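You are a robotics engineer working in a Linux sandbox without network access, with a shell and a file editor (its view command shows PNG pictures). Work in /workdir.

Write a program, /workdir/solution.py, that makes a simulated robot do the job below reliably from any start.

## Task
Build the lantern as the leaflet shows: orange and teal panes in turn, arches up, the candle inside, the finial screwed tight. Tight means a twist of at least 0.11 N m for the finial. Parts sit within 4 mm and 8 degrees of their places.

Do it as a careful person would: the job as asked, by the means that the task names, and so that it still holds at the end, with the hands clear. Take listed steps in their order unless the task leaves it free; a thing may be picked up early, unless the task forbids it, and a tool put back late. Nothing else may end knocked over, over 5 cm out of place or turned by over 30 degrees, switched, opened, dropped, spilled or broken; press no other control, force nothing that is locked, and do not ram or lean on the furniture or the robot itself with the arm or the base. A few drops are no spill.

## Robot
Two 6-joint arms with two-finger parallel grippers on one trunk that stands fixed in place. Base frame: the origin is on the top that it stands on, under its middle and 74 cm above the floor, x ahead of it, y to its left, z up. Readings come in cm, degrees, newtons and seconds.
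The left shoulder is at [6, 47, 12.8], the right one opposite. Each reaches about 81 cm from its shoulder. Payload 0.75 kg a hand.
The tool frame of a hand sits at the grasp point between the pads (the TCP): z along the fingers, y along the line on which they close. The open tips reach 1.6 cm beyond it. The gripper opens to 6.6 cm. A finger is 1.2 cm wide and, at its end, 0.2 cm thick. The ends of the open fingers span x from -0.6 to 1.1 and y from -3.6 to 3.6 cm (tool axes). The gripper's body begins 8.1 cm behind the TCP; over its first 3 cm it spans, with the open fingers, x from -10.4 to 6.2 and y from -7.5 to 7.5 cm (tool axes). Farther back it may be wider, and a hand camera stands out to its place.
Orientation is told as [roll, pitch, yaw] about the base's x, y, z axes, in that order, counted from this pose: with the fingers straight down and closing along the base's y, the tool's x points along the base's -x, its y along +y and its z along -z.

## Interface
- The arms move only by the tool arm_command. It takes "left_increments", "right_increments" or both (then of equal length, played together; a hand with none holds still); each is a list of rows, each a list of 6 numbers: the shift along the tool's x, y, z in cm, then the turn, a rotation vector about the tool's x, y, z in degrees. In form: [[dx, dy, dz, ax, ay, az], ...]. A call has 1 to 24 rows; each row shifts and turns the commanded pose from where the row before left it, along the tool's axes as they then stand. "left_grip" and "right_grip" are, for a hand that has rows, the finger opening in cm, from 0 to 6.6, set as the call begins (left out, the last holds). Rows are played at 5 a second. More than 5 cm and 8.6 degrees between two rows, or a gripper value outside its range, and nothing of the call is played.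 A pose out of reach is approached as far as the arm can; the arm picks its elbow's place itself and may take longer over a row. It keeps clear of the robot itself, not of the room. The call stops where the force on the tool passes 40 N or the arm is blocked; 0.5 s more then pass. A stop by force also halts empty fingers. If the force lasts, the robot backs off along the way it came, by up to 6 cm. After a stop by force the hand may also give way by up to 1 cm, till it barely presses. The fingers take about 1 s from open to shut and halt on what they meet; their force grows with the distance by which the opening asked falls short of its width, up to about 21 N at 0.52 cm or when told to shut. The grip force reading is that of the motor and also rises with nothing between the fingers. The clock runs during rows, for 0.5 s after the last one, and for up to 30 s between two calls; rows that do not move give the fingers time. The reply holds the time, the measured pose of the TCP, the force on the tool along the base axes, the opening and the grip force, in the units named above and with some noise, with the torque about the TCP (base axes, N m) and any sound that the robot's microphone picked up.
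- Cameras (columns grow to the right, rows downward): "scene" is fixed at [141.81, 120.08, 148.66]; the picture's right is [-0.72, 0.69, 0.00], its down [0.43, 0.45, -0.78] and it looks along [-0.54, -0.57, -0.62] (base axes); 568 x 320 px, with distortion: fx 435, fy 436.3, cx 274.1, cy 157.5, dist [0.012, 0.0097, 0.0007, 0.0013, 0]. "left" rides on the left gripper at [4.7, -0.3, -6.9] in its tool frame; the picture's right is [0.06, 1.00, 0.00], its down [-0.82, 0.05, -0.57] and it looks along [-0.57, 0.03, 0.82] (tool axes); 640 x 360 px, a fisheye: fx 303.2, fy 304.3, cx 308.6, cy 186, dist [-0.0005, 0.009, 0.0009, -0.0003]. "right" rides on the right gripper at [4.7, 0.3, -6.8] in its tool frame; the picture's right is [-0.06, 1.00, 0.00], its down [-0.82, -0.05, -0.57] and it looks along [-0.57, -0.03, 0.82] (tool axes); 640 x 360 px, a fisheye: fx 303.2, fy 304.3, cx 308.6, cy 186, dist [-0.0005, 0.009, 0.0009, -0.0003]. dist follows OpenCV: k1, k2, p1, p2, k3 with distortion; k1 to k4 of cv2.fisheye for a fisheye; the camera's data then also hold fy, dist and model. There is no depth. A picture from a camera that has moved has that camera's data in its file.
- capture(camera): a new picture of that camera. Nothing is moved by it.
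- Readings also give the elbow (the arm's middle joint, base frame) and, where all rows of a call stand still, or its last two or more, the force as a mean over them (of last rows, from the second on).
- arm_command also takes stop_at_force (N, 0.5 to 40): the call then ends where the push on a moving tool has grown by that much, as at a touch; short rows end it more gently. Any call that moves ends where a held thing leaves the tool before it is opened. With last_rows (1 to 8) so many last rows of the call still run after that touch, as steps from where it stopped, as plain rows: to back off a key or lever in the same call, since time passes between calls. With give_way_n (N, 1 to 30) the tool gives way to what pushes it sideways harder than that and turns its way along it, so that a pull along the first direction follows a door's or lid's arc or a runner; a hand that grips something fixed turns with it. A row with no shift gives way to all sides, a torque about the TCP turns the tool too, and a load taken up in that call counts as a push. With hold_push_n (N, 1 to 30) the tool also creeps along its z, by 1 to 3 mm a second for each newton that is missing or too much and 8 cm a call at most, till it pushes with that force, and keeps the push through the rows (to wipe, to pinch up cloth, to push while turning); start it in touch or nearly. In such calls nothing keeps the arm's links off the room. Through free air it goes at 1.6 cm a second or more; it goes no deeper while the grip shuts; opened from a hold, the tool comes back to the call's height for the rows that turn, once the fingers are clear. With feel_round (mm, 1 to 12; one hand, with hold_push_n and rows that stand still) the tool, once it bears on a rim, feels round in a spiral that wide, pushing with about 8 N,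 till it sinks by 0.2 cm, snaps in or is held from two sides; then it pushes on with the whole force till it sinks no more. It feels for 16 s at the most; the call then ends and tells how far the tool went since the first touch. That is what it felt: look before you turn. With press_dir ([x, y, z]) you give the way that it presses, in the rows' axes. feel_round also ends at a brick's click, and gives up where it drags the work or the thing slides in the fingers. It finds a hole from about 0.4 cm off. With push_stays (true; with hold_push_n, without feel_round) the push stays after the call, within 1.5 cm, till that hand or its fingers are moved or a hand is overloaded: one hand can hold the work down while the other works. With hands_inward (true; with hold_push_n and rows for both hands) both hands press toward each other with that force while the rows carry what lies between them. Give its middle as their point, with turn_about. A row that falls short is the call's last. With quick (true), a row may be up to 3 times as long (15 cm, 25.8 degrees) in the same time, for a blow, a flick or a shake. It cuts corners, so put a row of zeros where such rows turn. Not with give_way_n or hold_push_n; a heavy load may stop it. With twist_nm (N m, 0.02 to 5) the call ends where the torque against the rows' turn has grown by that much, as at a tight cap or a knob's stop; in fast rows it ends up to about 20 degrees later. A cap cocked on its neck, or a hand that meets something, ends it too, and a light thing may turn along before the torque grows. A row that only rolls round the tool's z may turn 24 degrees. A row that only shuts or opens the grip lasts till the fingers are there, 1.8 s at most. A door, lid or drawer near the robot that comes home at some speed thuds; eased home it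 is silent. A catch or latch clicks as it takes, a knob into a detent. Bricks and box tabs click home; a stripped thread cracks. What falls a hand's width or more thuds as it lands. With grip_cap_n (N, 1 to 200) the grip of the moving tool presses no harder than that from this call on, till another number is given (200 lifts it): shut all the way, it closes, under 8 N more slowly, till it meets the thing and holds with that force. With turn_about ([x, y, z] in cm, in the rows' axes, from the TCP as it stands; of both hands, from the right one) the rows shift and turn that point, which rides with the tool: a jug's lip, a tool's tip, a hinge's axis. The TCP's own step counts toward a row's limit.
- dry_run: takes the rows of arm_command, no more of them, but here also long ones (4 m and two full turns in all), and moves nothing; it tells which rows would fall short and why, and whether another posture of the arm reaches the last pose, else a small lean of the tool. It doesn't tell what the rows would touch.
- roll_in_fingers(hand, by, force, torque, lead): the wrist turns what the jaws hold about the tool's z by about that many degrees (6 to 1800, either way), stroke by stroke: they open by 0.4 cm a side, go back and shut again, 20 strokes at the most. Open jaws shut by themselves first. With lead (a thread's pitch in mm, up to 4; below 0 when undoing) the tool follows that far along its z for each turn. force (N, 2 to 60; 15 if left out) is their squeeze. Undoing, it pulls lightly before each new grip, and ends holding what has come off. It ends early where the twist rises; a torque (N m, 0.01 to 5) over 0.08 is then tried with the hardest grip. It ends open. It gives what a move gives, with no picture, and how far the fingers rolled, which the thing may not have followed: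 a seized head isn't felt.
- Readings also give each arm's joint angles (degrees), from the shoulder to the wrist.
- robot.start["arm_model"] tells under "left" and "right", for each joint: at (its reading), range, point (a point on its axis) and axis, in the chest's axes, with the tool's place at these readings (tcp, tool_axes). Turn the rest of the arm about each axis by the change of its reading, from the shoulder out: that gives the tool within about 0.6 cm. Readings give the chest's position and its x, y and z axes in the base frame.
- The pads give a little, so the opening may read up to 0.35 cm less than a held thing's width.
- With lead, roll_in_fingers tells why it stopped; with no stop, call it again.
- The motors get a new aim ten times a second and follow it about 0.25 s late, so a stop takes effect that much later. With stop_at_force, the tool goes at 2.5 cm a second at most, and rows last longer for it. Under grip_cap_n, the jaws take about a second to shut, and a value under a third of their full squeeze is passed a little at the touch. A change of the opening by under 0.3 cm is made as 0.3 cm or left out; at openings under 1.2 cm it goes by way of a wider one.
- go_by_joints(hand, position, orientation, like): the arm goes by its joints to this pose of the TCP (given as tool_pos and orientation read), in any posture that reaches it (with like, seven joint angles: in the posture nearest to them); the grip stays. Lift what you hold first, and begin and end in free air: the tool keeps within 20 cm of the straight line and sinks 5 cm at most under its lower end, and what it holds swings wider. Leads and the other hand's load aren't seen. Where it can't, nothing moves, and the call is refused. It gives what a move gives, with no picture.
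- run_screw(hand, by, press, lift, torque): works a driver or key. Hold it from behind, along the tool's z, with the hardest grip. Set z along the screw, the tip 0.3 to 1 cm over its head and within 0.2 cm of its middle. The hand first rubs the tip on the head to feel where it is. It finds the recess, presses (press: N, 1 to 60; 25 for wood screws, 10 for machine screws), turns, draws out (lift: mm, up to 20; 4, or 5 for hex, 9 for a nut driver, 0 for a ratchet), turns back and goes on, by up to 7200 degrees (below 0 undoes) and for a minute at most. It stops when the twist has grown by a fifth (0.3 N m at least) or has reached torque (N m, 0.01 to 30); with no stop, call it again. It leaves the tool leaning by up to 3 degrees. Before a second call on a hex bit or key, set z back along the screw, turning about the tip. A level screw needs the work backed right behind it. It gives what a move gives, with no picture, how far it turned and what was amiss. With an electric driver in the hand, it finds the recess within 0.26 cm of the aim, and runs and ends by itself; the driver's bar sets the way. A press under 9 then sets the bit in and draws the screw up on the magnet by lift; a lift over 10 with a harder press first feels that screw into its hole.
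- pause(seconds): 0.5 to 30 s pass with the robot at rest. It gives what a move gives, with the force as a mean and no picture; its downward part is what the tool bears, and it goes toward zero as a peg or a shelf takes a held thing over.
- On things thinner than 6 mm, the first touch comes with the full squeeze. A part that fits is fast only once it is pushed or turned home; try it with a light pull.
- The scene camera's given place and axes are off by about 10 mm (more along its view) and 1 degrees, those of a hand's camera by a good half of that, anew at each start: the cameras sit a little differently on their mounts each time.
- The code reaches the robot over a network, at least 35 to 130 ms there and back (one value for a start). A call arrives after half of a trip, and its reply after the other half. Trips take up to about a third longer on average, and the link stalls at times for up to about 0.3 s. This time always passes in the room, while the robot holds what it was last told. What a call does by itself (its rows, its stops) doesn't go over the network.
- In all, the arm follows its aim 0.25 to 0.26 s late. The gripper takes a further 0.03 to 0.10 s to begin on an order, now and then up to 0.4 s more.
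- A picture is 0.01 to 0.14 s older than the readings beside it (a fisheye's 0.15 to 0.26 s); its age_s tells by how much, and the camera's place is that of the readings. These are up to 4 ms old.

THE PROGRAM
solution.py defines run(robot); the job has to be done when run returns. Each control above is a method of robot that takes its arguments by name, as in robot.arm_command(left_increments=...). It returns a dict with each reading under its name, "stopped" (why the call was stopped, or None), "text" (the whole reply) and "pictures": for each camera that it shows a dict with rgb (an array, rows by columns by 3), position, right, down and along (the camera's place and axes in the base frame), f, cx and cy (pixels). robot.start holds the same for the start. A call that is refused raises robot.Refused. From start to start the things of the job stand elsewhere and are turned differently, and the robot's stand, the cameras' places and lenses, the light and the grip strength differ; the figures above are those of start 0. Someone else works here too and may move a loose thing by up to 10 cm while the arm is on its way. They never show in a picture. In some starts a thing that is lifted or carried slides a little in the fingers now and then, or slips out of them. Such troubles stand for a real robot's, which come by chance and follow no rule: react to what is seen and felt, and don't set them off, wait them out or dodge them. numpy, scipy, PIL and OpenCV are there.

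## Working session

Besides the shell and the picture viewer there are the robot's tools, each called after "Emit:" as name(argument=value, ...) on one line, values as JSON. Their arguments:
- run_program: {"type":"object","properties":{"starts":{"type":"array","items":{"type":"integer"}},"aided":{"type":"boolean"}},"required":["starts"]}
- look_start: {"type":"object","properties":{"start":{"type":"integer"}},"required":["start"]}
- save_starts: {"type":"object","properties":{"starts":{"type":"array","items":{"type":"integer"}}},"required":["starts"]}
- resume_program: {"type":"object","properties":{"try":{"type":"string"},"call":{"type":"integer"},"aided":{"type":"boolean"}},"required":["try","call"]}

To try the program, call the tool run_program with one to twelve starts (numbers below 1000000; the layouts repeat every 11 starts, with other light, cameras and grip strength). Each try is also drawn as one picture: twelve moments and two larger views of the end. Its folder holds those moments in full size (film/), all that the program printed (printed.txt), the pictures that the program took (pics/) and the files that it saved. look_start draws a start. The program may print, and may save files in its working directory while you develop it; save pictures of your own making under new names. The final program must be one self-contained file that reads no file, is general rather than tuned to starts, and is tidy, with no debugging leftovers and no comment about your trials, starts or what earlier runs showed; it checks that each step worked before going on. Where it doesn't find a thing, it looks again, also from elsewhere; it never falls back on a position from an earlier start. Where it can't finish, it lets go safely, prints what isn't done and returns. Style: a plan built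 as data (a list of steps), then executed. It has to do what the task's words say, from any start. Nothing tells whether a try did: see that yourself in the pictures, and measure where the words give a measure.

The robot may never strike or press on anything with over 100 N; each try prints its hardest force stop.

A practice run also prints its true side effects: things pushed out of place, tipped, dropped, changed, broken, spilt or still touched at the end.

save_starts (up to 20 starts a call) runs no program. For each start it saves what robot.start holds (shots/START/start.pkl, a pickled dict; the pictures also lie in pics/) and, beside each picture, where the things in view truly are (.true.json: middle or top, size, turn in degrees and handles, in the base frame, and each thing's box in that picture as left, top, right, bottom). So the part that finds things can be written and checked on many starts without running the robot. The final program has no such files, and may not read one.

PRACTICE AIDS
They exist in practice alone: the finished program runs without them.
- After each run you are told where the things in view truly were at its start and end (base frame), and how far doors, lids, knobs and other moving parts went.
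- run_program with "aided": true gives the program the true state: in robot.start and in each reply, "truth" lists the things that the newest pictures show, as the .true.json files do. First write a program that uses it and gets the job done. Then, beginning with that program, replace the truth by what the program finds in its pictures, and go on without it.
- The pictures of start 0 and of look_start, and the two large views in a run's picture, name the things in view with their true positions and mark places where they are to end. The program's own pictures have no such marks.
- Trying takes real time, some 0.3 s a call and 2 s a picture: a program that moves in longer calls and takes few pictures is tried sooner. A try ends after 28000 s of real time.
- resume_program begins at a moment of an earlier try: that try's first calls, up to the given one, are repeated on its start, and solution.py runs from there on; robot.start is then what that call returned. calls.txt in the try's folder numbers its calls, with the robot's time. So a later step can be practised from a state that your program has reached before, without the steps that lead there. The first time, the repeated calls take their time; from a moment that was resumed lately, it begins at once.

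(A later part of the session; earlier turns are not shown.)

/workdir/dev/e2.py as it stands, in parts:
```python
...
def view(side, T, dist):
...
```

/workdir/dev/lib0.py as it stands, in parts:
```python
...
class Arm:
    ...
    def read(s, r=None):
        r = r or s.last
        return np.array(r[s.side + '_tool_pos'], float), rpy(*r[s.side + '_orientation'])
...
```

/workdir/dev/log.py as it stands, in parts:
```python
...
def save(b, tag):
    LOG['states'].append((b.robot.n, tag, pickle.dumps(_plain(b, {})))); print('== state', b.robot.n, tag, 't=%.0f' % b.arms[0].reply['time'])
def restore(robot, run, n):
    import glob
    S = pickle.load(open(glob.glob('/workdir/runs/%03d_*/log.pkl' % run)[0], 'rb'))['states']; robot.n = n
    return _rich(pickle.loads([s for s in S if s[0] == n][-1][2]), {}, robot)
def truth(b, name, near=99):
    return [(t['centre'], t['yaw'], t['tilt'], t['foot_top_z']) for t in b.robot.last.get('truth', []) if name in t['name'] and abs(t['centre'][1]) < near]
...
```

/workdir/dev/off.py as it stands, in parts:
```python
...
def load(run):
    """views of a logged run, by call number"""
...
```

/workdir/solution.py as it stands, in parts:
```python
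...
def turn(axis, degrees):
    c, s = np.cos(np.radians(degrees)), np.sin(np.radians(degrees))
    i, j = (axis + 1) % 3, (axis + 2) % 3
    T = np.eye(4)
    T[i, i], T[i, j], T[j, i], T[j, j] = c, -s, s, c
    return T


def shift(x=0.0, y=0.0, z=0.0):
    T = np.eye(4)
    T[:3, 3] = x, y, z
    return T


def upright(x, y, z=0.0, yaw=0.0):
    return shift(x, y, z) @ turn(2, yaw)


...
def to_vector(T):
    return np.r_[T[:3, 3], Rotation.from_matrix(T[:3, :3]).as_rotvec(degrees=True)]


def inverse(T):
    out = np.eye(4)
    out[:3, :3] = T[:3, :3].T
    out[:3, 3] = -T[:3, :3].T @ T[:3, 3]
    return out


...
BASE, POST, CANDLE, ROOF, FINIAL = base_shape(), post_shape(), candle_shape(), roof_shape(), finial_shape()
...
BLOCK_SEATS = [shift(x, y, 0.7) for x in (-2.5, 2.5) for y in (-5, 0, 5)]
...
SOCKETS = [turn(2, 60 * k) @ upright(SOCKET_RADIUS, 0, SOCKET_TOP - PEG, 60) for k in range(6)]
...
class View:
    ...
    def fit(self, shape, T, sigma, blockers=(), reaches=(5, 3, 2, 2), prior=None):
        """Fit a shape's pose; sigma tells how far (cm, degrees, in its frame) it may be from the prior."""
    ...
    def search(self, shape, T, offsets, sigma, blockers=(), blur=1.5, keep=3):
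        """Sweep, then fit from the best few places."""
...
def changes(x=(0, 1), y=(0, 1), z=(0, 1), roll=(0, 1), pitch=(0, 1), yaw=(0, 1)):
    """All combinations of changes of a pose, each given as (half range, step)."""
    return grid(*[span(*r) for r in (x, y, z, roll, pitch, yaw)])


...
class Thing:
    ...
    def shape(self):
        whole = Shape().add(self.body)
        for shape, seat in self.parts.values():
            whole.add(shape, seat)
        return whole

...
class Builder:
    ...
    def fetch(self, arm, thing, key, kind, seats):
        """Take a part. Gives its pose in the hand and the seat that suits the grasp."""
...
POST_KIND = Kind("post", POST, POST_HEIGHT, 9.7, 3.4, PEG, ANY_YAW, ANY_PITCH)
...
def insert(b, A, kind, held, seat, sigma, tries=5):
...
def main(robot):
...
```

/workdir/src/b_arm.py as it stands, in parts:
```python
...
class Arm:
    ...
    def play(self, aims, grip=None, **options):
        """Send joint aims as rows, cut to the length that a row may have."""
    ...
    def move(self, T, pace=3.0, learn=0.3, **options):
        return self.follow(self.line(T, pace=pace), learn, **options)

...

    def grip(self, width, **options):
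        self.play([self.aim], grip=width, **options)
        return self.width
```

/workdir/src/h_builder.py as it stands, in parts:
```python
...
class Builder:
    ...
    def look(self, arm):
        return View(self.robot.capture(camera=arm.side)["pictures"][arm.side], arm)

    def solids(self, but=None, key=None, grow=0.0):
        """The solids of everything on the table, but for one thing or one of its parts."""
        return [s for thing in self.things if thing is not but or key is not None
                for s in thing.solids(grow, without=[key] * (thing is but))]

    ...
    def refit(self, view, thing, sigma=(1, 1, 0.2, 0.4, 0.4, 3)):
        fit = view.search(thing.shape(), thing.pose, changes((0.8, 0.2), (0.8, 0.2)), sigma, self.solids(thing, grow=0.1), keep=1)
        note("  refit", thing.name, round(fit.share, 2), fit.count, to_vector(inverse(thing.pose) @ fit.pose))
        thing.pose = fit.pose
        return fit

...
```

```bash
cd /workdir; cat src/f_calib.py src/g_things.py src/h_builder.py dev/log.py dev/e10.py dev/off.py dev/sfit.py dev/mont.py
```

```text
# ----------------------------------------------------------------------------
# Calibration: the camera against the fingertips, and the joints against the lantern's base
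# ----------------------------------------------------------------------------


def calibrate_eye(arm, views):
    """Find the fingertips in the pictures, and so the camera's place on the hand."""
    offsets = changes((1.0, 0.07), (1.0, 0.07), (1.8, 0.12))
    offsets[:, :3] = offsets[:, :3] @ arm.eye[:3, :3].T
    found = []
    for view in views:
        shape, view.fingers = finger_shape(view.width), []
        shape.solids = []
        start = np.median(found, 0) if found else offsets[view.sweep(shape, view.hand, offsets).argmax()]
        fit = view.fit(shape, view.hand @ from_vector(start), [1, 1, 1, 0.8, 0.8, 0.8], reaches=(4, 3, 2, 2))
        if fit.share > 0.85:
            found.append(to_vector(inverse(view.hand) @ fit.pose))
    if found:
        arm.eye = inverse(from_vector(np.median(found, 0))) @ arm.eye
    for view in views:
        view.locate()
    return found


ERROR_SIGMA = np.r_[[1.5] * 6, [0.7] * 3, [0.15] * 3, [0.6] * 3]


def calibrate_joints(sightings):
    """Fit the arms' errors to sightings (view, name, fit) of things that stand still on the table."""
    arms = list({view.arm.side: view.arm for view, _, _ in sightings}.values())
    places = {name: upright(*fit.pose[:2, 3], 0, yaw_of(fit.pose)) for _, name, fit in sightings}
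    names, terms = list(places), []
    for view, name, fit in sightings:
        spread = np.linalg.inv(fit.information + 1e-4 * np.eye(6)) + np.diag([0.06] * 3 + [0.15] * 3) ** 2
        terms.append((view, name, inverse(view.hand) @ fit.pose, np.linalg.cholesky(np.linalg.inv(spread)).T))

    def unpack(x):
        errors = {arm.side: x[15 * k:15 * k + 15] for k, arm in enumerate(arms)}
        moves = x[15 * len(arms):].reshape(-1, 3)
        return errors, {name: places[name] @ upright(m[0], m[1], 0, m[2]) for name, m in zip(names, moves)}

    def misses(x):
        errors, poses = unpack(x)
        out = [e / ERROR_SIGMA for e in errors.values()]
        for view, name, seen, weight in terms:
            miss = to_vector(inverse(view.arm.pose_at(view.q, errors[view.arm.side]) @ seen) @ poses[name])
            miss[5] = wrap(miss[5], 60)
            out.append(weight @ miss)
        return np.concatenate(out)

    x = np.r_[np.concatenate([arm.errors for arm in arms]), np.zeros(3 * len(names))]
    x = least_squares(misses, x, max_nfev=6).x
    result = least_squares(misses, x, loss="soft_l1", f_scale=2.0, max_nfev=10)
    errors, poses = unpack(result.x)
    for arm in arms:
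        arm.errors = errors[arm.side]
    for view, _, _ in sightings:
        view.locate()
    return poses, result


# ----------------------------------------------------------------------------
# The things on the table, and how a hand keeps clear of them
# ----------------------------------------------------------------------------


class Thing:
    """A thing that stands on the table, with the parts that stand in it."""

    def __init__(self, name, body, symmetry, parts=(), pose=None):
        self.name, self.body, self.symmetry, self.pose = name, body, symmetry, pose
        self.parts = dict(parts)           # key: (shape, seat)

    def shape(self):
        whole = Shape().add(self.body)
        for shape, seat in self.parts.values():
            whole.add(shape, seat)
        return whole

    def solids(self, grow=0.0, body=True, without=()):
        own = [(self.body, np.eye(4))] * body + [part for key, part in self.parts.items() if key not in without]
        return [] if self.pose is None else [s for shape, seat in own
                                             for s in moved_solids(self.pose @ seat, shape.solids, grow)]


def hand_points(width):
    """Points on the outside of the fingers and on the underside of the gripper's body."""
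    depth = np.arange(0.0, 9.7, 1.2)
    across = width / 2 + 0.2 + 0.51 * depth + 2.0 * (depth > 4.6)
    fingers = [np.c_[x * (0.55 + 0.36 * depth), y * np.minimum(across, 7.5), -depth] for x in (-1, 0, 1) for y in (-1, 1)]
    body = grid(np.linspace(-10.6, 6, 9), np.linspace(-7.5, 7.5, 9), [-9.7])
    return np.vstack(fingers + [body[(np.abs(body[:, 0]) < 3) | (np.abs(body[:, 1]) < 4)]])


class Obstacles:
    def __init__(self, solids):
        self.planes = np.vstack(solids)
        self.starts = np.cumsum([0] + [len(s) for s in solids[:-1]])

    def gaps(self, points):
        """How far each point is from the nearest solid."""
        return np.maximum.reduceat(points @ self.planes[:, :3].T - self.planes[:, 3], self.starts, 1).min(1)


def awkwardness(arm, T, heights, points, obstacles):
    """How unfit the pose T is for the arm, when the hand has to rise from it by these heights."""
    cost = 0.0
    for height in heights:
        q = arm.joints_for(shift(z=height) @ T)
        if q is None or arm.lean(q) > arm.room - 0.7 or q[2] < 24 or q[4] > JOINT_HIGH[4] - 6:
            return np.inf
        cost = max(cost, (q[5] / 110) ** 2 + (max(abs(q[5]) - 150, 0) / 6) ** 2 + (max(50 - q[2], 0) / 12) ** 2)
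    gaps = obstacles.gaps(apply(T, points))
    return cost + 4 * np.sum(np.sort(np.maximum(1.2 - gaps, 0))[-3:] ** 2) + 40 * (gaps.min() < 0)


# ----------------------------------------------------------------------------
# The builder: fetching parts and putting them in
# ----------------------------------------------------------------------------

TALLEST = 13.5                             # the tops of the posts


def note(*words):
    print(*words)


class Builder:
    def __init__(self, robot):
        self.robot = robot
        self.arms = [Arm(robot, "left"), Arm(robot, "right")]
        self.base = Thing("base", BASE, 60)
        self.block = Thing("post block", BLOCK, 360, enumerate((POST, seat) for seat in BLOCK_SEATS))
        self.rack = Thing("pane rack", RACK, 180, enumerate((PANE, seat) for seat in RACK_SEATS))
        self.candle, self.roof, self.finial = Thing("candle", CANDLE, 0), Thing("roof", ROOF, 60), Thing("finial", FINIAL, 0)
        self.things = [self.base, self.block, self.rack, self.candle, self.roof, self.finial,
                       Thing("mast", MAST, 0, pose=np.eye(4))]
        self.headroom = TALLEST + 2        # where an empty hand clears everything

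    def look(self, arm):
        return View(self.robot.capture(camera=arm.side)["pictures"][arm.side], arm)

    def solids(self, but=None, key=None, grow=0.0):
        """The solids of everything on the table, but for one thing or one of its parts."""
        return [s for thing in self.things if thing is not but or key is not None
                for s in thing.solids(grow, without=[key] * (thing is but))]

    def arm_for(self, thing):
        """The arm on that thing's side; the other one makes room."""
        arm, other = self.arms if thing.pose[1, 3] > 0 else self.arms[::-1]
        if abs(other.pose[1, 3]) < 26:
            self.park(other)
        return arm

    def park(self, arm):
        arm.travel(hand_pose(24, -29 * arm.sign, 22, 20 * arm.sign), self.headroom)

    def refit(self, view, thing, sigma=(1, 1, 0.2, 0.4, 0.4, 3)):
        fit = view.search(thing.shape(), thing.pose, changes((0.8, 0.2), (0.8, 0.2)), sigma, self.solids(thing, grow=0.1), keep=1)
        note("  refit", thing.name, round(fit.share, 2), fit.count, to_vector(inverse(thing.pose) @ fit.pose))
        thing.pose = fit.pose
        return fit

    def choose_grasp(self, arm, thing, key, kind, seats):
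        """The best way (in the part's frame) to hold a part for taking it and for putting it on one of the seats."""
        part = thing.pose if key is None else thing.pose @ thing.parts[key][1]
        points, obstacles = hand_points(kind.opening), Obstacles(self.solids(thing, key))
        rise = np.array([0, 0.5, 1]) * (TALLEST + 1 - part[2, 3])
        best = (np.inf, None, None)
        for pitch in kind.pitches:
            for yaw in kind.yaws:
                grasp = hand_pose(0, 0, kind.grip_height, yaw, pitch)
                cost = (pitch / 8) ** 2
                if cost < best[0]:
                    cost += awkwardness(arm, part @ grasp, rise, points, obstacles)
                for seat in seats if cost < best[0] else ():
                    total = cost + awkwardness(arm, self.base.pose @ seat @ grasp, (0, kind.depth + 1), points, obstacles)
                    best = min(best, (total, grasp, seat), key=lambda b: b[0])
                    if total == best[0]:
                        why = pitch, yaw
        if best[1] is None:
            raise Trouble("no way to reach the %s" % kind.name)
        note("  grasp", round(best[0], 2), why)
        return best[1:]

    def fetch(self, arm, thing, key, kind, seats):
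        """Take a part. Gives its pose in the hand and the seat that suits the grasp."""
        grasp, seat = self.choose_grasp(arm, thing, key, kind, seats)
        own = np.eye(4) if key is None else thing.parts[key][1]
        arm.travel(shift(z=kind.height - kind.grip_height + 1.5) @ thing.pose @ own @ grasp, self.headroom,
                   still=1, grip=kind.opening)
        view = self.look(arm)
        self.refit(view, thing)
        part = thing.pose @ own
        if key is not None:
            fit = view.fit(kind.shape, part, [0.1, 0.1, 0.05, 1, 1, 4], self.solids(thing, key, 0.05))
            note("  part", round(fit.share, 2), fit.count, to_vector(inverse(part) @ fit.pose))
            part = fit.pose
        arm.move(shift(z=0.6) @ part @ grasp, pace=1.5)
        arm.settle(part @ grasp, across=0.1, tries=3)
        arm.grip(0)
        note("  width", arm.width, to_vector(inverse(part @ grasp) @ arm.pose))
        if key is None:
            thing.pose = None
        else:
            del thing.parts[key]
        return inverse(arm.pose) @ part, seat


class Kind:
    """How one kind of part is held and put in."""

    def __init__(self, name, shape, height, grip_height, opening, depth, yaws, pitches):
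        self.name, self.shape, self.height, self.grip_height = name, shape, height, grip_height
        self.opening, self.depth, self.yaws, self.pitches = opening, depth, yaws, pitches


ANY_YAW, ANY_PITCH = range(0, 360, 15), (0, 5, -5, 10, -10, 15, -15, 20, -20, 25, 30)
CANDLE_KIND = Kind("candle", CANDLE, 7.8, 3.6, 5.6, 1.47, ANY_YAW, ANY_PITCH)
POST_KIND = Kind("post", POST, POST_HEIGHT, 9.7, 3.4, PEG, ANY_YAW, ANY_PITCH)
PANE_KIND = Kind("pane", PANE, PANE_HEIGHT, 7.2, 1.4, PANE_HEIGHT, (0, 180), ANY_PITCH)
ROOF_KIND = Kind("roof", ROOF, 8.1, 5.9, 5.0, 1.5, ANY_YAW, ANY_PITCH)
FINIAL_KIND = Kind("finial", FINIAL, 3.8, 0.4, 4.6, 0.7, ANY_YAW, ANY_PITCH)




# ---- development harness ----
import pickle, copy, traceback, time
np.set_printoptions(suppress=True, precision=2, linewidth=170)
LOG = dict(calls=[], views=[], states=[])
class Proxy:
    def __init__(s, robot, first=0): s._r, s.n, s.last = robot, first, robot.start; s.start, s.Refused = robot.start, robot.Refused
    def __getattr__(s, name):
        def call(**kw):
            r = getattr(s._r, name)(**kw); s.n += 1
            LOG['calls'].append((s.n, name, kw, {k: v for k, v in r.items() if k != 'pictures'}))
            s.last = r
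            return r
        return call
_init, _fit = View.__init__, View.fit
def _init2(self, picture, arm):
    _init(self, picture, arm)
    self.rec = dict(n=getattr(arm.robot, 'n', 0), side=arm.side, q=self.q, width=self.width, errors=arm.errors.copy(), eye=arm.eye.copy(), fits=[], shoulder=arm.shoulder,
                    pic={k: v for k, v in picture.items() if k != 'rgb'}, truth=getattr(arm.robot, 'last', {}).get('truth'))
    LOG['views'].append(self.rec)
def _fit2(self, shape, T, *a, **k):
    f = _fit(self, shape, T, *a, **k)
    name = [n for n, s in globals().items() if s is shape]
    self.rec['fits'].append((name[0] if name else getattr(shape, 'name', None), inverse(self.camera) @ f.pose, f.share, f.count))
    return f
View.__init__, View.fit = _init2, _fit2
def dump(): pickle.dump(LOG, open('log.pkl', 'wb'))
def _plain(o, memo):
    if isinstance(o, (Arm, Thing, Builder)):
        if id(o) not in memo:
            memo[id(o)] = d = {'__cls': type(o).__name__}; d.update({k: _plain(v, memo) for k, v in o.__dict__.items()})
        return memo[id(o)]
    if isinstance(o, Proxy): return '__robot'
    if isinstance(o, (Shape, Kind)): return '__g' + [n for n, g in globals().items() if g is o][0]
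    if isinstance(o, (list, tuple)): return type(o)(_plain(x, memo) for x in o)
    if isinstance(o, dict): return {k: _plain(v, memo) for k, v in o.items() if k != 'pictures'}
    if isinstance(o, View): return None
    return o
def _rich(o, memo, robot):
    if isinstance(o, dict) and '__cls' in o:
        if id(o) not in memo:
            c = globals()[o['__cls']]; memo[id(o)] = x = c.__new__(c); x.__dict__.update({k: _rich(v, memo, robot) for k, v in o.items() if k != '__cls'})
        return memo[id(o)]
    if isinstance(o, str) and o == '__robot': return robot
    if isinstance(o, str) and o.startswith('__g'): return globals()[o[3:]]
    if isinstance(o, (list, tuple)): return type(o)(_rich(x, memo, robot) for x in o)
    if isinstance(o, dict): return {k: _rich(v, memo, robot) for k, v in o.items()}
    return o
def save(b, tag):
    LOG['states'].append((b.robot.n, tag, pickle.dumps(_plain(b, {})))); print('== state', b.robot.n, tag, 't=%.0f' % b.arms[0].reply['time'])
def restore(robot, run, n):
    import glob
    S = pickle.load(open(glob.glob('/workdir/runs/%03d_*/log.pkl' % run)[0], 'rb'))['states']; robot.n = n
    return _rich(pickle.loads([s for s in S if s[0] == n][-1][2]), {}, robot)
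def truth(b, name, near=99):
    return [(t['centre'], t['yaw'], t['tilt'], t['foot_top_z']) for t in b.robot.last.get('truth', []) if name in t['name'] and abs(t['centre'][1]) < near]
def extra(arm): return [l for l in arm.reply['text'].split('\n') if not l.startswith(('left_', 'right_', 'time', 'chest', 'left joints', 'right joints'))]
def run(robot):
    robot = Proxy(robot)
    try: main(robot)
    except Exception: print(traceback.format_exc()[-900:])
    finally: dump()
def hold(v, shape, held, sigma, blockers=()):
    f = v.fit(shape, v.hand @ held, sigma, blockers)
    return inverse(v.hand) @ f.pose, f
def insert(b, A, kind, held, seat, sigma, tries=5):
    shape, depth, base = kind.shape, kind.depth, b.base
    at = lambda z: base.pose @ seat @ shift(z=z) @ inverse(held)
    err = lambda: to_vector(inverse(base.pose @ seat) @ A.pose @ held)
    A.travel(at(depth + 0.8), TALLEST + 1 + kind.grip_height, still=1)
    for k in range(tries):
        v = b.look(A); old = held
        held, f = hold(v, shape, held, sigma)
        g = v.fit(BASE, base.pose, [.5, .5, .15, .4, .4, 1], base.solids(.05, False) + moved_solids(f.pose, shape.solids, .1))
        print('  held %.2f' % f.share, to_vector(inverse(old) @ held), 'base %.2f %d' % (g.share, g.count), to_vector(inverse(base.pose) @ g.pose)); base.pose = g.pose
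        n = b.robot.n; A.settle(at(depth + 0.3), held[:3, 3], 0.05, 0.12, 5); print('  settled', b.robot.n - n, err())
        A.move(at(depth - 0.6), pace=0.4, learn=0); e = err(); print('  peck', e, extra(A))
        if e[2] < depth - 0.3:
            A.move(at(-0.6), pace=0.6, learn=0, still=1); print('  down', err(), A.reply[A.side + '_wrist_force'], extra(A))
            v = b.look(A); h, f = hold(v, shape, held, sigma); g = v.fit(BASE, base.pose, [.5, .5, .15, .4, .4, 1], base.solids(.05, False) + moved_solids(f.pose, shape.solids, .1))
            print('  seen', to_vector(inverse(g.pose @ seat) @ f.pose), 'slip', to_vector(inverse(held) @ h))
            return held
        A.move(at(depth + .5), still=1)
    raise Trouble('no')
def main(robot):
    b = Builder(robot); L, R = b.arms; R.room = ROOM_IN_THE_OPEN
    base = upright(19.5, 3.9, 0, -113); S = []
    b.block.pose, b.rack.pose, b.candle.pose = upright(8.3, 25.5, 0, -7), upright(1.55, -19.25, 0, -7), upright(20, 26.4)
    b.roof.pose, b.finial.pose = upright(21.1, -26.2, 0, -100), upright(30.4, 29.4)
    for A in (L, R): calibrate_eye(A, [View(robot.start['pictures'][A.side], A)])
    for A in (L, R): b.park(A)
    for A in (R, L):
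        s = A.sign
        for yaw, d, z in [(0, 4, 14), (70, 2, 7), (140, 4, 14), (140, 2, 7), (70, 5, 15), (0, 2, 7)]:
            c = base[:3, 3] - polar(d, yaw * s)
            A.travel(hand_pose(c[0], c[1], z, yaw * s), 7, still=1); v = b.look(A)
            f = v.search(BASE, base, changes((2, .25), (2, .25), (1, .5), yaw=(4, 2)), [2, 2, 2, 4, 4, 4], blur=2.5, keep=1); S.append((v, 'base', f))
        if A is R: b.park(A)
    P, r = calibrate_joints(S); base = P['base']
    A = L; yaw = -60
    G = hand_pose(0, 0, 1.2, yaw - yaw_of(base))
    A.travel(base @ shift(z=2) @ G, 7, grip=6); A.settle(base @ shift(z=2) @ G); A.move(base @ G, pace=1); print(A.grip(0))
    goal = upright(17, -1.0, 0, -103)
    A.move(goal @ G, pace=1, learn=0)
    for k in range(3): A.move(goal @ G, learn=0.7); print(to_vector(A.pose @ inverse(G)))
    b.base.pose = A.pose @ inverse(G); A.aim = A.q.copy(); A.grip(6.2)
    A.move(shift(z=8) @ A.pose, still=1); b.refit(b.look(A), b.base, [1, 1, 1, 2, 2, 4])
    save(b, 'base')
    seats = [upright(0, 0, .8, y) for y in range(0, 360, 30)]
    held, seat = b.fetch(A, b.candle, None, CANDLE_KIND, seats)
    insert(b, A, CANDLE_KIND, held, seat, [.2, .2, .1, 1, 1, .01]); A.grip(5); b.base.parts['candle'] = CANDLE, seat
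    save(b, 'candle')
    far = lambda T: -np.linalg.norm(T[:2, 3] - A.shoulder[:2])
    for k in sorted(range(6), key=lambda k: far(b.base.pose @ SOCKETS[k])):
        i = min(b.block.parts, key=lambda i: far(b.block.pose @ BLOCK_SEATS[i]))
        held, seat = b.fetch(A, b.block, i, POST_KIND, [SOCKETS[k] @ turn(2, 120 * j) for j in range(3)])
        insert(b, A, POST_KIND, held, seat, [.3, .3, .3, 2, 2, 5]); A.grip(3.4); b.base.parts['post', k] = POST, seat
        A.move(shift(z=5) @ A.pose, still=1); v = b.look(A); f = v.fit(POST, b.base.pose @ seat, [.1, .1, .1, 2, 2, 5]); print('  after', f.share, to_vector(inverse(b.base.pose @ seat) @ f.pose))
        save(b, 'post%d' % k)
    print(truth(b, 'post', 10))
import os
if os.path.exists('/workdir/tmp/m.png'): os.remove('/workdir/tmp/m.png')
import glob, pickle, copy, json, sys, os
for _f in sorted(glob.glob('/workdir/src/[a-y]_*.py')): exec(compile(open(_f).read(), _f, 'exec'))
np.set_printoptions(suppress=True, precision=3, linewidth=160)
class FakeRobot:
    def __init__(s, start): s.start = start
def shots(n): return pickle.load(open('/workdir/shots/%d/start.pkl' % n, 'rb'))
def old_views(run, start):
    rb = FakeRobot(shots(start)); arms = {s: Arm(rb, s) for s in ('left', 'right')}; V = {}
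    for n, r in pickle.load(open('/workdir/runs/%s/log.pkl' % run, 'rb')):
        side = list(r['pictures'])[0]; arms[side].take(r['move']); V[n] = View(r['pictures'][side], arms[side]); V[n].truth = r.get('truth')
    return arms, V
def overlay(v, items, sc=2, crop=None, gamma=0.7, blockers=None):
    im = cv2.resize(np.clip(255 * (v.rgb[:, :, ::-1] / 255.) ** gamma, 0, 255).astype(np.uint8), None, fx=sc, fy=sc, interpolation=cv2.INTER_CUBIC)
    allp = []
    for (shape, T), col in zip(items, [(0, 255, 0), (255, 0, 255), (255, 255, 0), (0, 0, 255)] * 9):
        E = v.visible(shape, T, v.fingers if blockers is None else blockers); uv = v.project(apply(T, E[:, :3])); allp.append(uv)
        for u in uv: cv2.circle(im, tuple(int(x) for x in ((u + .5) * sc - .5) * 16), 13, col, -1, cv2.LINE_AA, 4)
    if crop is not None:
        if len(crop) == 2:
            c = (np.vstack(allp).min(0) + np.vstack(allp).max(0)) / 2 if len(np.vstack(allp)) else np.array([320, 180])
            x0 = int(np.clip(c[0] - crop[0] / 2, 0, 640 - crop[0])); y0 = int(np.clip(c[1] - crop[1] / 2, 0, 360 - crop[1])); crop = (x0, y0, x0 + crop[0], y0 + crop[1])
        im = im[int(crop[1] * sc):int(crop[1] * sc) + int((crop[3] - crop[1]) * sc), int(crop[0] * sc):int(crop[0] * sc) + int((crop[2] - crop[0]) * sc)]
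    return im
def sheet(ims, cols, path='/workdir/tmp/m.png'):
    h = max(i.shape[0] for i in ims); w = max(i.shape[1] for i in ims)
    ims = [cv2.copyMakeBorder(i, 0, h - i.shape[0], 0, w - i.shape[1], 0) for i in ims]
    while len(ims) % cols: ims.append(np.zeros_like(ims[0]))
    cv2.imwrite(path, np.vstack([np.hstack(ims[i:i + cols]) for i in range(0, len(ims), cols)]))
def cal_views():
    arms, V = old_views('005_start4', 4)
    for s, (e, eye) in pickle.load(open('/workdir/tmp/cal4.pkl', 'rb')).items(): arms[s].errors, arms[s].eye = e, eye
    for v in V.values(): v.locate()
    return arms, V
def zoom(v, point, w, h, sc, items=(), gamma=0.7):
    c = v.project(np.array(point, float)); x0 = int(np.clip(c[0] - w / 2, 0, 640 - w)); y0 = int(np.clip(c[1] - h / 2, 0, 360 - h))
    return overlay(v, items, sc, (x0, y0, x0 + w, y0 + h), gamma)
def load(run):
    """views of a logged run, by call number"""
    run = glob.glob('/workdir/runs/%03d_*' % run)[0]; L = pickle.load(open(run + '/log.pkl', 'rb')); rb = FakeRobot(shots(0))
    if L.get('start'): rb = FakeRobot(L['start'])
    caps = [c[0] for c in L['calls'] if c[1] == 'capture']; allf = sorted(glob.glob(run + '/pics/*.png'), key=lambda f: int(os.path.basename(f).split('_')[0]))
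    files = dict(zip(caps, allf[len(allf) - len(caps):]))
    class VS(dict):
        def __missing__(s, n):
            r = recs[n]; a = Arm(FakeRobot(shots(0)), r['side']); a.q, a.width, a.errors, a.eye = r['q'], r['width'], r['errors'], r['eye']
            if 'shoulder' in r: a.shoulder = r['shoulder']
            v = View(dict(r['pic'], rgb=cv2.imread(files[n] if n in files else '%s/pics/000_%s.png' % (run, r['side']))[:, :, ::-1].copy()), a); v.rec = r; s[n] = v
            return v
    recs = {r['n']: r for r in L['views']}; V = VS(); V.ns = sorted(recs); V.recs = recs
    return L, V
def fitted(v, last=True):
    F = [f for f in v.rec['fits'] if f[0] in globals()]
    best = {}
    for f in F: best[f[0], tuple(np.round((v.camera @ f[1])[:2, 3] / 2.5))] = f
    return [(globals()[f[0]], v.camera @ f[1]) for f in best.values()]
def show(V, ns, cols=2, sc=1.25, crop=None, fits=True):
    ims = []
    for n in ns:
        im = overlay(V[n], fitted(V[n]) if fits else [], sc, crop).copy()
        cv2.putText(im, '%d ' % n + ' '.join('%s %.2f' % (f[0], f[2]) for f in V[n].rec['fits'][-3:]), (3, 14), 0, 0.45, (0, 255, 255), 1); ims.append(im)
    sheet(ims, cols)
# general shape-parameter fitting
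def all_edges(shape, eye):
    s = Shape(); s.lines = shape.lines; s.cones = shape.cones
    return s.edges(eye)
def sfit(p, build, sigma, reaches=(6,4,3,2,2,2), verbose=True, nofingers=False):
    """build(p) -> list of (view, shape, T)"""
    p = np.array(p, float); p0 = p.copy(); sigma = np.array(sigma, float)
    for reach in reaches:
        items = build(p); data = []
        for v, sh, T in items:
            eye = apply(inverse(T), v.eye); E = all_edges(sh, eye); W = moved_edges(T, E)
            m = ~hidden(E[:, :3], eye, moved_solids(np.eye(4), sh.solids, -0.04)) & v.inside(v.project(W[:, :3]))
            if not nofingers: m &= ~hidden(W[:, :3], v.eye, v.fingers)
            if m.sum() == 0: data.append(None); continue
            found, across, ok = v.find_edges(W[m], reach); data.append((m, found, across, ok))
        def res(p):
            out = []
            for (v, sh, T), d in zip(build(p), data):
                if d is None: continue
                m, found, across, ok = d
                E = all_edges(sh, apply(inverse(T), v.eye))
                if len(E) != len(m): return None
                out.append(np.sum((found - v.project(apply(T, E[m, :3]))) * across, 1))
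            return np.concatenate(out)
        ok = np.concatenate([d[3] for d in data if d is not None]); r = res(p); J = np.zeros((len(r), len(p)))
        for k in range(len(p)):
            for h in (1e-4, -1e-4):
                q = p.copy(); q[k] += h; r2 = res(q)
                if r2 is not None: J[:, k] = -(r2 - r) / h; break
        dp = np.zeros(len(p))
        for _ in range(5):
            e = r - J @ dp; w = ok / (1 + (e / (0.25 * reach)) ** 2) / (0.5 * reach) ** 2
            H = J.T @ (J * w[:, None]) + np.diag(1 / sigma ** 2)
            dp = np.linalg.solve(H, J.T @ (w * r) - (p - p0) / sigma ** 2)
        p = p + dp
    e = r - J @ dp
    if verbose: print('share', np.mean(ok & (np.abs(e) < .9)).round(3), 'n', len(e), 'med', np.median(np.abs(e[ok])).round(3))
    return p, np.sqrt(np.diag(np.linalg.inv(H)))
import sys, cv2, numpy as np
out, cols, sc = sys.argv[1], int(sys.argv[2]), float(sys.argv[3])
ims = []
for f in sys.argv[4:]:
    crop = None
    if '@' in f:
        f, c = f.split('@'); crop = list(map(int, c.split(',')))
    im = cv2.imread(f)
    if crop: im = im[crop[1]:crop[3], crop[0]:crop[2]]
    im = cv2.resize(im, None, fx=sc, fy=sc, interpolation=cv2.INTER_CUBIC if sc > 1 else cv2.INTER_AREA)
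    cv2.putText(im, f.split('/')[-1][:-4], (3, 12), 0, 0.4, (0, 255, 0), 1)
    ims.append(im)
h = max(i.shape[0] for i in ims); w = max(i.shape[1] for i in ims)
ims = [cv2.copyMakeBorder(i, 0, h - i.shape[0], 0, w - i.shape[1], 0) for i in ims]
while len(ims) % cols: ims.append(np.zeros_like(ims[0]))
cv2.imwrite(out, np.vstack([np.hstack(ims[i:i + cols]) for i in range(0, len(ims), cols)]))
```

View /workdir/start0/pics/000_scene.png

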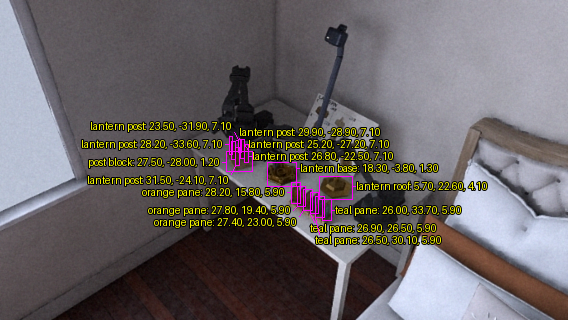

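```bash
cd /workdir; ls runs runs/016*; cat runs/016*/printed.txt | head -80; ls shots | head -50
```

```text
runs:
002_start1
003_start4
004_start4
005_start4
006_start4
007_start4
008_start4
009_start4
010_start4
011_start4
012_start4
013_start4
014_start4
015_start0
015_start10
015_start2
015_start3
015_start5
015_start6
015_start9
016_start4

runs/016_start4:
calls.txt
film
film.png
log.pkl
pics
printed.txt
solution.py
4.74
[  18.78   -0.28    0.15    0.92    0.44 -102.1 ]
[  18.61   -0.64    0.13    0.52   -0.33 -101.98]
[  18.56   -0.68    0.13    0.52   -0.34 -101.89]
  refit base 0.17 50 [ 0.21 -0.94  0.02 -0.57  0.4   0.77]
== state 45 base t=91
  grasp 0.06 (0, 330)
  refit candle 0.65 65 [-0.1   0.12 -0.1   0.05 -0.38  0.  ]
  width 3.62 [ 0.08  0.    0.04 -0.14  0.05 -0.29]
  held 0.55 [ 0.03 -0.03 -0.02 -0.23  0.24 -0.  ] base 0.17 24 [-0.11 -0.15  0.06  0.06  0.    0.26]
  settled 5 [-0.08  0.1   1.6   0.32  0.24  0.  ]
  peck [-0.04  0.    1.21 -0.07 -0.08  0.05] []
  held 0.57 [ 0.   -0.    0.   -0.1  -0.04 -0.  ] base 0.19 27 [-0.07 -0.04 -0.1   0.14  0.06  0.37]
  settled 4 [-0.02 -0.01  1.66 -0.02  0.06  0.15]
  peck [ 0.05 -0.09  1.23 -0.42 -0.47  0.01] []
  held 0.55 [-0.    0.   -0.    0.09  0.11 -0.  ] base 0.21 29 [-0.06 -0.03 -0.09  0.11 -0.01  0.02]
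  settled 1 [-0.04  0.03  1.8   0.01  0.22 -0.06]
  peck [ 0.12 -0.11  1.31 -0.44 -0.39 -0.01] []
  held 0.51 [-0.   -0.    0.01 -0.03  0.04 -0.  ] base 0.20 27 [-0.03 -0.02 -0.04  0.14 -0.01  0.07]
  settled 5 [ 0.   -0.09  1.8  -0.1  -0.07 -0.2 ]
  peck [ 0.09 -0.16  1.38 -0.37 -0.55 -0.05] []
  held 0.54 [-0.   -0.   -0.01 -0.03  0.    0.  ] base 0.20 27 [ 0.01 -0.    0.01  0.16 -0.01  0.11]
  settled 5 [-0.03 -0.06  1.89 -0.13  0.    0.15]
  peck [ 0.15 -0.19  1.38 -0.61 -0.67 -0.08] []
Traceback (most recent call last):
  File "solution.py", line 867, in run
    try: main(robot)
         ~~~~^^^^^^^
  File "solution.py", line 918, in main
    insert(b, A, CANDLE_KIND, held, seat, [.2, .2, .1, 1, 1, .01]); A.grip(5); b.base.parts['candle'] = CANDLE, seat
    ~~~~~~^^^^^^^^^^^^^^^^^^^^^^^^^^^^^^^^^^^^^^^^^^^^^^^^^^^^^^^^
  File "solution.py", line 891, in insert
    raise Trouble('no')
<run_path>.Trouble: no

0
1
10
2
3
4
5
6
7
8
9
```

```bash
cd /workdir; cat > tmp/t.py <<'E'
exec(open('dev/off.py').read())
L,V=load(16)
for n,name,kw,r in L['calls']:
    if 33<=n<=45:
        rows=kw.get('left_increments')
        print(n,name,None if rows is None else (len(rows),np.sum(rows,0)),kw.get('left_grip'),r['left_tool_pos'],r['left_orientation'],r['left_wrist_force'],r['left_gripper_width'],r['stopped'])
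E
python tmp/t.py
```

```text
33 arm_command (1, array([-0.028, -0.001, -0.023,  0.027, -0.068, -0.161])) None [19.71, 3.38, 4.63] [1.7, -0.3, -61.7] [-0.2, -2.2, -2.1] 6.0 None
34 arm_command (1, array([-0.018, -0.023, -0.005, -0.056, -0.027,  0.011])) None [19.72, 3.37, 4.66] [1.7, -0.3, -61.7] [-0.2, 2.8, -4.0] 6.0 None
35 arm_command (1, array([-0.004, -0.011, -0.008,  0.001, -0.032, -0.051])) None [19.73, 3.35, 4.68] [1.7, -0.4, -61.7] [-1.7, 2.9, -4.0] 6.0 None
36 arm_command (1, array([-0.011, -0.011, -0.012,  0.02 ,  0.012, -0.074])) None [19.74, 3.27, 4.76] [1.7, -0.5, -61.5] [-1.1, 6.0, -3.6] 6.0 None
37 arm_command (4, array([ 0.328, -0.023,  2.745, -0.094,  0.862,  0.278])) None [19.77, 3.1, 3.08] [1.5, -1.0, -61.4] [0.6, -2.7, 3.5] 6.0 None
38 arm_command (1, array([0., 0., 0., 0., 0., 0.])) 0.0 [19.78, 3.16, 2.94] [1.6, -0.9, -61.4] [-1.4, 2.2, 2.8] 4.74 None
39 arm_command (8, array([-2.654, -5.414, -0.371,  0.101, -0.297, -9.942])) None [18.52, -0.75, 2.91] [2.3, -0.4, -51.2] [-0.3, 24.4, 4.1] 4.76 None
40 arm_command (1, array([-0.176, -0.107, -0.158,  0.358, -0.58 , -0.026])) None [18.42, -0.97, 2.89] [2.3, -0.5, -50.8] [1.4, 17.3, 3.1] 4.76 None
41 arm_command (1, array([ 0.748, -1.416,  0.018,  0.566, -0.162,  0.86 ])) None [18.23, -1.31, 2.89] [1.9, -1.2, -50.7] [6.3, 10.0, 4.5] 4.76 None
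42 arm_command (1, array([ 0.672, -1.189,  0.043,  0.291,  0.29 ,  0.959])) None [18.18, -1.34, 2.89] [1.9, -1.2, -50.6] [8.8, 9.6, 5.0] 4.76 None
43 arm_command (1, array([0., 0., 0., 0., 0., 0.])) 6.2 [15.85, -2.09, 2.9] [1.1, -1.6, -52.3] [5.7, -0.6, 3.1] 6.24 None
44 arm_command (5, array([ 0.484, -2.131, -8.834,  1.056, -1.164,  1.169])) None [11.39, -3.02, 10.15] [0.0, -1.1, -54.7] [-0.1, -0.8, -6.6] 6.14 NoneTraceback (most recent call last):
  File "/workdir/tmp/t.py", line 6, in <module>
    print(n,name,None if rows is None else (len(rows),np.sum(rows,0)),kw.get('left_grip'),r['left_tool_pos'],r['left_orientation'],r['left_wrist_force'],r['left_gripper_width'],r['stopped'])
                                                                                          ~^^^^^^^^^^^^^^^^^
KeyError: 'left_tool_pos'
```

```bash
cd /workdir; python - <<'E'
import re
s=open('src/b_arm.py').read()
s=s.replace('''    def grip(self, width, **options):''','''    def relax(self):
        """Stop pushing: aim at where the arm stands."""
        self.play([self.q])

    def grip(self, width, **options):''')
open('src/b_arm.py','w').write(s)
s=open('src/h_builder.py').read()
s=s.replace('''        fit = view.search(thing.shape(), thing.pose, changes((0.8, 0.2), (0.8, 0.2)), sigma, self.solids(thing, grow=0.1), keep=1)
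''','''        fit = view.search(thing.shape(), thing.pose, changes((reach, 0.2), (reach, 0.2)), sigma, self.solids(thing, grow=0.1), keep=1)
''').replace("def refit(self, view, thing, sigma=(1, 1, 0.2, 0.4, 0.4, 3)):","def refit(self, view, thing, sigma=(1, 1, 0.2, 0.4, 0.4, 3), reach=0.8):")
open('src/h_builder.py','w').write(s)
s=open('dev/e10.py').read()
s=s.replace('''    for k in range(3): A.move(goal @ G, learn=0.7); print(to_vector(A.pose @ inverse(G)))
    b.base.pose = A.pose @ inverse(G); A.aim = A.q.copy(); A.grip(6.2)
    A.move(shift(z=8) @ A.pose, still=1); b.refit(b.look(A), b.base, [1, 1, 1, 2, 2, 4])
''','''    print(to_vector(A.pose @ inverse(G))); A.relax(); print(to_vector(A.pose @ inverse(G)))
    b.base.pose = A.pose @ inverse(G); A.grip(6.2); print(to_vector(A.pose @ inverse(G)))
    A.move(shift(z=8) @ A.pose, still=1); b.refit(b.look(A), b.base, [1, 1, 1, 2, 2, 4], 2)
''').replace("goal = upright(17, -1.0, 0, -103)","goal = upright(16.5, -2.0, 0, -103)")
open('dev/e11.py','w').write(s)
E
cat src/*.py dev/log.py dev/e11.py > solution.py
```

```text
(no output)
```

Emit:
run_program(starts=[4], aided=true)

```text
start 4: the program ran to its end; ended at 260 s after 172 calls; force stops 8, the hardest at 58 N; side effects: lantern post3 is still touched; lantern candle is still touched; picture: runs/017_start4/film.png
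truly, at the start (base frame, cm): lantern base middle [19.5, 3.9, 1.3], turned -113.0 degrees; lantern post middle [6.3, 30.7, 7.1], turned -7.0 degrees; orange pane middle [2.7, -10.3, 5.9], turned -7.0 degrees; lantern post middle [5.6, 25.7, 7.1], turned -7.0 degrees; orange pane middle [2.2, -13.9, 5.9], turned -7.0 degrees; lantern post middle [5.0, 20.8, 7.1], turned -7.0 degrees; orange pane middle [1.8, -17.4, 5.9], turned -7.0 degrees; lantern post middle [11.3, 30.1, 7.1], turned -7.0 degrees; teal pane middle [1.3, -21.0, 5.9], turned -7.0 degrees; lantern post middle [10.6, 25.1, 7.1], turned -7.0 degrees; teal pane middle [0.8, -24.6, 5.9], turned -7.0 degrees; lantern post middle [10.0, 20.1, 7.1], turned -7.0 degrees; teal pane middle [0.4, -28.2, 5.9], turned -7.0 degrees; battery candle middle [19.7, 26.3, 3.9], turned -114.0 degrees; lantern roof middle [21.1, -26.4, 4.1], turned -100.0 degrees; finial middle [30.4, 29.3, 1.9], turned -112.0 degrees
truly, at the end (base frame, cm): lantern base middle [17.4, -1.3, 1.3], turned -104.0 degrees; lantern post middle [5.0, 31.7, 7.1], turned -8.0 degrees; orange pane middle [2.7, -10.3, 5.9], turned -7.0 degrees; lantern post middle [4.3, 26.0, 7.1], turned -7.0 degrees; orange pane middle [2.2, -13.9, 5.9], turned -7.0 degrees; lantern post middle [4.8, 21.1, 7.1], turned -6.0 degrees; orange pane middle [1.8, -17.4, 5.9], turned -7.0 degrees; lantern post middle [9.3, 30.7, 7.1], turned -7.0 degrees; teal pane middle [1.3, -21.0, 5.9], turned -7.0 degrees; lantern post middle [10.4, 25.5, 7.1], turned -8.0 degrees; teal pane middle [0.8, -24.6, 5.9], turned -7.0 degrees; lantern post middle [9.8, 20.5, 7.1], turned 4.0 degrees; teal pane middle [0.4, -28.2, 5.9], turned -7.0 degrees; battery candle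 middle [5.0, 29.4, 13.3], turned -162.0 degrees; lantern roof middle [21.1, -26.4, 4.1], turned -100.0 degrees; finial middle [30.4, 29.3, 1.9], turned -112.0 degrees
-0.02 -0.03  0.04 -0.01 -0.09 -0.22]
  settled 5 [-0.06  0.1   1.85  0.05  0.45  0.17]
  peck [ 0.   -0.01  1.07  0.13  0.17  0.01] ['stops so far: 4, the hardest at 47 N']
  down [-0.01 -0.02 -0.78  0.09  0.03  0.08] [5.4, -17.1, 2.2] ['stops so far: 4, the hardest at 47 N']
  seen [ 0.04 -0.18 -0.86 -0.59 -0.17  1.23] slip [ 0.03 -0.14 -0.05 -0.65 -0.24  1.12]
  after 0.24183006535947713 [ 0.05  0.01 -0.01  0.02  0.17  3.09]
== state 141 post2 t=222
  grasp 1.59 (10, 315)
  refit post block 0.4 134 [-0.08  0.06 -0.06 -0.06 -0.1   0.14]
  part 0.09 13 [-0.02  0.01 -0.   -0.01  0.15 -0.51]
  width 3.62 [ 0.04  0.03 -0.01 -0.05  0.    0.02]
  held 0.03 [ 0.    0.02  0.07 -0.18 -0.07  0.62] base 0.70 135 [ 0.06 -0.01 -0.03  0.07 -0.37  0.09]
  settled 5 [-0.    0.13  1.94  0.31  0.01 -0.25]
  peck [ 0.07  0.04  1.55  0.11 -0.22  0.14] ['stops so far: 4, the hardest at 47 N']
  held 0.05 [ 0.03  0.03 -0.13 -0.15  0.17 -0.79] base 0.70 139 [ 0.05 -0.01  0.03 -0.01 -0.16 -0.02]
  settled 1 [-0.01 -0.05  2.02  0.08  0.15  0.05]
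  peck [ 0.02 -0.08  1.35 -0.09 -0.05 -0.3 ] ['stops so far: 4, the hardest at 47 N']
  down [-0.   -0.1  -0.25 -0.2  -0.2   0.08] [-0.1, -3.6, 3.2] ['stops so far: 4, the hardest at 47 N']
  seen [-0.15  0.12 -0.25  0.32  0.45  2.85] slip [-0.17  0.24  0.01  0.74  0.66  2.79]
  after 0.07194244604316546 [-0.02 -0.03  0.    0.03 -0.46  2.27]
== state 165 post4 t=251
  grasp 1.58 (10, 285)
  refit post block 0.24 61 [-0.65 -0.01  0.   -0.31 -0.37  0.93]
  part 0.16 24 [ 0.03 -0.01 -0.    0.16 -0.43  2.26]
  width 3.62 [-0.91 -0.54 -2.87  1.45 -4.83 -0.45]
  File "solution.py", line 871, in run
    try: main(robot)
         ~~~~^^^^^^^
  File "solution.py", line 928, in main
    insert(b, A, POST_KIND, held, seat, [.3, .3, .3, 2, 2, 5]); A.grip(3.4); b.base.parts['post', k] = POST, seat
    ~~~~~~^^^^^^^^^^^^^^^^^^^^^^^^^^^^^^^^^^^^^^^^^^^^^^^^^^^^
  File "solution.py", line 881, in insert
    A.travel(at(depth + 0.8), TALLEST + 1 + kind.grip_height, still=1)
    ~~~~~~~~^^^^^^^^^^^^^^^^^^^^^^^^^^^^^^^^^^^^^^^^^^^^^^^^^^^^^^^^^^
  File "solution.py", line 255, in travel
    path = self.line(up) + self.line(over, up, height=height) + self.line(T, over)
           ~~~~~~~~~^^^^
  File "solution.py", line 240, in line
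    path.append(self.need(P))
                ~~~~~~~~~^^^
  File "solution.py", line 207, in need
    raise Trouble("a place is out of the %s arm's reach" % self.side)
<run_path>.Trouble: a place is out of the left arm's reach
```

```bash
cd /workdir; head -32 runs/017*/printed.txt; cat > tmp/t.py <<'E'
exec(open('dev/off.py').read())
L,V=load(17)
for n,name,kw,r in L['calls']:
    if 56<=n<=72 and name!='capture':
        rows=kw.get('left_increments')
        print(n,None if rows is None else (len(rows),np.sum(rows,0).round(1)),kw.get('left_grip'),r['left_tool_pos'],r['left_wrist_force'],r['left_gripper_width'],r['left_grip_force'],r['stopped'])
E
python tmp/t.py
```

```text
4.74
[  18.08   -1.24   -0.08    0.97    1.33 -103.  ]
[  18.08   -1.24   -0.09    0.97    1.33 -103.  ]
[  18.06   -1.09   -0.07    1.22    1.64 -103.05]
  refit base 0.92 237 [-0.04  0.02  0.15  0.18 -1.33 -0.68]
== state 36 base t=81
  grasp 0.06 (0, 330)
  refit candle 0.68 69 [-0.01  0.09 -0.04  0.26 -0.24  0.  ]
  width 3.62 [-0.02  0.    0.06  0.21 -0.18 -0.27]
  held 0.60 [-0.02  0.    0.03 -0.38 -0.32 -0.  ] base 0.97 135 [ 0.04 -0.01 -0.01  0.03  0.02  0.  ]
  settled 5 [-0.02  0.08  1.74  0.21  0.12  0.07]
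  peck [ 0.18 -0.09  1.25 -0.23 -0.46  0.12] []
  held 0.61 [-0.   -0.    0.03 -0.04  0.03 -0.  ] base 0.89 127 [ 0.01  0.01  0.02 -0.06  0.    0.03]
  settled 5 [0.01 0.01 1.74 0.09 0.11 0.13]
  peck [ 0.02  0.    1.04 -0.14 -0.32 -0.  ] []
  down [ 0.09 -0.07  0.02 -0.26 -0.37  0.05] [1.4, -5.2, 13.5] []
  seen [ 0.08 -0.07  0.03 -0.31 -0.26  0.06] slip [-0.    0.    0.    0.04  0.06  0.  ]
== state 60 candle t=112
  grasp 2.35 (5, 315)
  refit post block 0.48 219 [ 0.17 -0.1   0.07 -0.18  0.19 -0.06]
  part 0.12 18 [ 0.09  0.08  0.    0.01  0.03 -2.66]
  width 3.62 [-0.16  0.14 -0.13 -0.12 -0.52 -0.09]
  held 0.11 [-0.02 -0.05  0.17  0.41 -0.33 -2.14] base 0.94 183 [ 0.    0.01 -0.08 -0.14  0.14 -0.01]
  settled 5 [ 0.17 -0.05  2.14  0.01 -0.18 -0.07]
  peck [ 0.17 -0.02  0.98 -0.13 -0.19 -0.18] []
  down [ 0.14  0.02 -0.92 -0.15 -0.13 -0.07] [3.1, -25.6, 2.3] []
  seen [ 0.32 -0.17 -1.07 -0.08 -0.56  2.9 ] slip [ 0.15 -0.15 -0.13  0.15 -0.32  3.12]
  after 0.11764705882352941 [-0.05 -0.1   0.   -0.23  0.91  3.44]
== state 81 post0 t=143
  grasp 0.9 (-5, 270)
  refit post block 0.1 21 [ 0.76 -0.01 -0.12  0.02 -0.    1.04]
  part 0.15 23 [ 0.05  0.01 -0.    0.12  0.12  0.68]
56 (1, array([ 0., -0., -0.,  0., -0.,  0.])) None [17.65, -2.03, 7.64] [0.2, -1.0, -2.9] 3.62 33.0 None
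57 (4, array([ 0.1, -0. ,  1.4, -0.1,  0.5,  0.2])) None [17.63, -2.01, 6.94] [1.5, -5.1, 2.7] 3.62 32.5 None
58 (5, array([ 0. , -0.1,  1.7,  0.1,  0.3, -0. ])) None [17.63, -2.09, 5.91] [1.4, -5.2, 13.5] 3.62 33.4 None
60 (1, array([0., 0., 0., 0., 0., 0.])) 5.0 [17.66, -2.14, 5.9] [2.3, -11.0, 2.7] 5.03 0.0 None
61 (16, array([ 22.2,   3.2, -11.2,   0.9,   3.4, -21.6])) 3.4 [10.33, 19.49, 16.74] [1.7, -9.5, 3.4] 3.66 15.2 None
63 (4, array([-0.5,  0.3,  4.4, -0.8,  1.3,  2.9])) None [11.07, 19.6, 12.76] [2.0, -2.6, 5.9] 3.66 14.8 None
64 (1, array([ 0.1, -0.3,  0.7,  0.2,  0.2,  0.4])) None [11.08, 19.63, 12.15] [3.4, -3.3, 6.0] 3.66 14.9 None
65 (1, array([ 0. , -0.1, -0.2,  0.1, -0.1, -0. ])) None [11.01, 19.61, 12.09] [3.8, 1.9, 1.7] 3.66 15.0 None
66 (1, array([ 0.1, -0.1, -0. ,  0.1,  0.1,  0. ])) None [10.96, 19.61, 12.08] [3.2, -2.9, 2.3] 3.66 14.9 None
67 (1, array([0., 0., 0., 0., 0., 0.])) 0.0 [10.91, 19.58, 12.07] [4.4, -2.8, 2.9] 3.62 31.7 None
68 (24, array([-13.8,   3. , -14.4,  -3.7,  -3.3,  76.1])) None [13.29, 4.31, 25.27] [-1.5, 13.9, -8.7] 3.62 32.8 None
69 (20, array([-2.5, 11. , 10.4, -4.2,  3.2, 76.6])) None [14.75, -7.74, 13.61] [3.8, -27.8, 4.5] 3.62 32.0 None
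71 (1, array([ 0.4,  0.1,  0.4,  0.5,  0.2, -2.5])) None [14.94, -7.81, 13.87] [-1.4, 12.2, -6.0] 3.62 32.1 None
72 (1, array([ 0.1, -0. ,  0. ,  0. , -0. , -0.1])) None [14.96, -7.87, 13.94] [0.4, 1.5, -2.1] 3.62 32.3 None
```

```bash
cd /workdir; python - <<'E'
s=open('dev/e11.py').read()
i=s.index('def main')
s=s[:i]+'''def main(robot):
    b = restore(robot, 17, 60); L, R = b.arms; A = L
    A.move(shift(z=6) @ A.pose)
    far = lambda T: -np.linalg.norm(T[:2, 3] - A.shoulder[:2])
    for k in sorted(range(6), key=lambda k: far(b.base.pose @ SOCKETS[k])):
        i = min(b.block.parts, key=lambda i: far(b.block.pose @ BLOCK_SEATS[i]))
        held, seat = b.fetch(A, b.block, i, POST_KIND, [SOCKETS[k] @ turn(2, 120 * j) for j in range(3)])
        insert(b, A, POST_KIND, held, seat, [.3, .3, .3, 2, 2, 5]); A.relax(); A.grip(3.4); b.base.parts['post', k] = POST, seat
        A.move(shift(z=5) @ A.pose, still=1); v = b.look(A); f = v.fit(POST, b.base.pose @ seat, [.1, .1, .1, 2, 2, 5]); print('  after %.2f' % f.share, to_vector(inverse(b.base.pose @ seat) @ f.pose))
        save(b, 'post%d' % k)
    print(truth(b, 'post', 10))
'''
open('dev/e12.py','w').write(s)
E
cat src/*.py dev/log.py dev/e12.py > solution.py
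```

```text
(no output)
```

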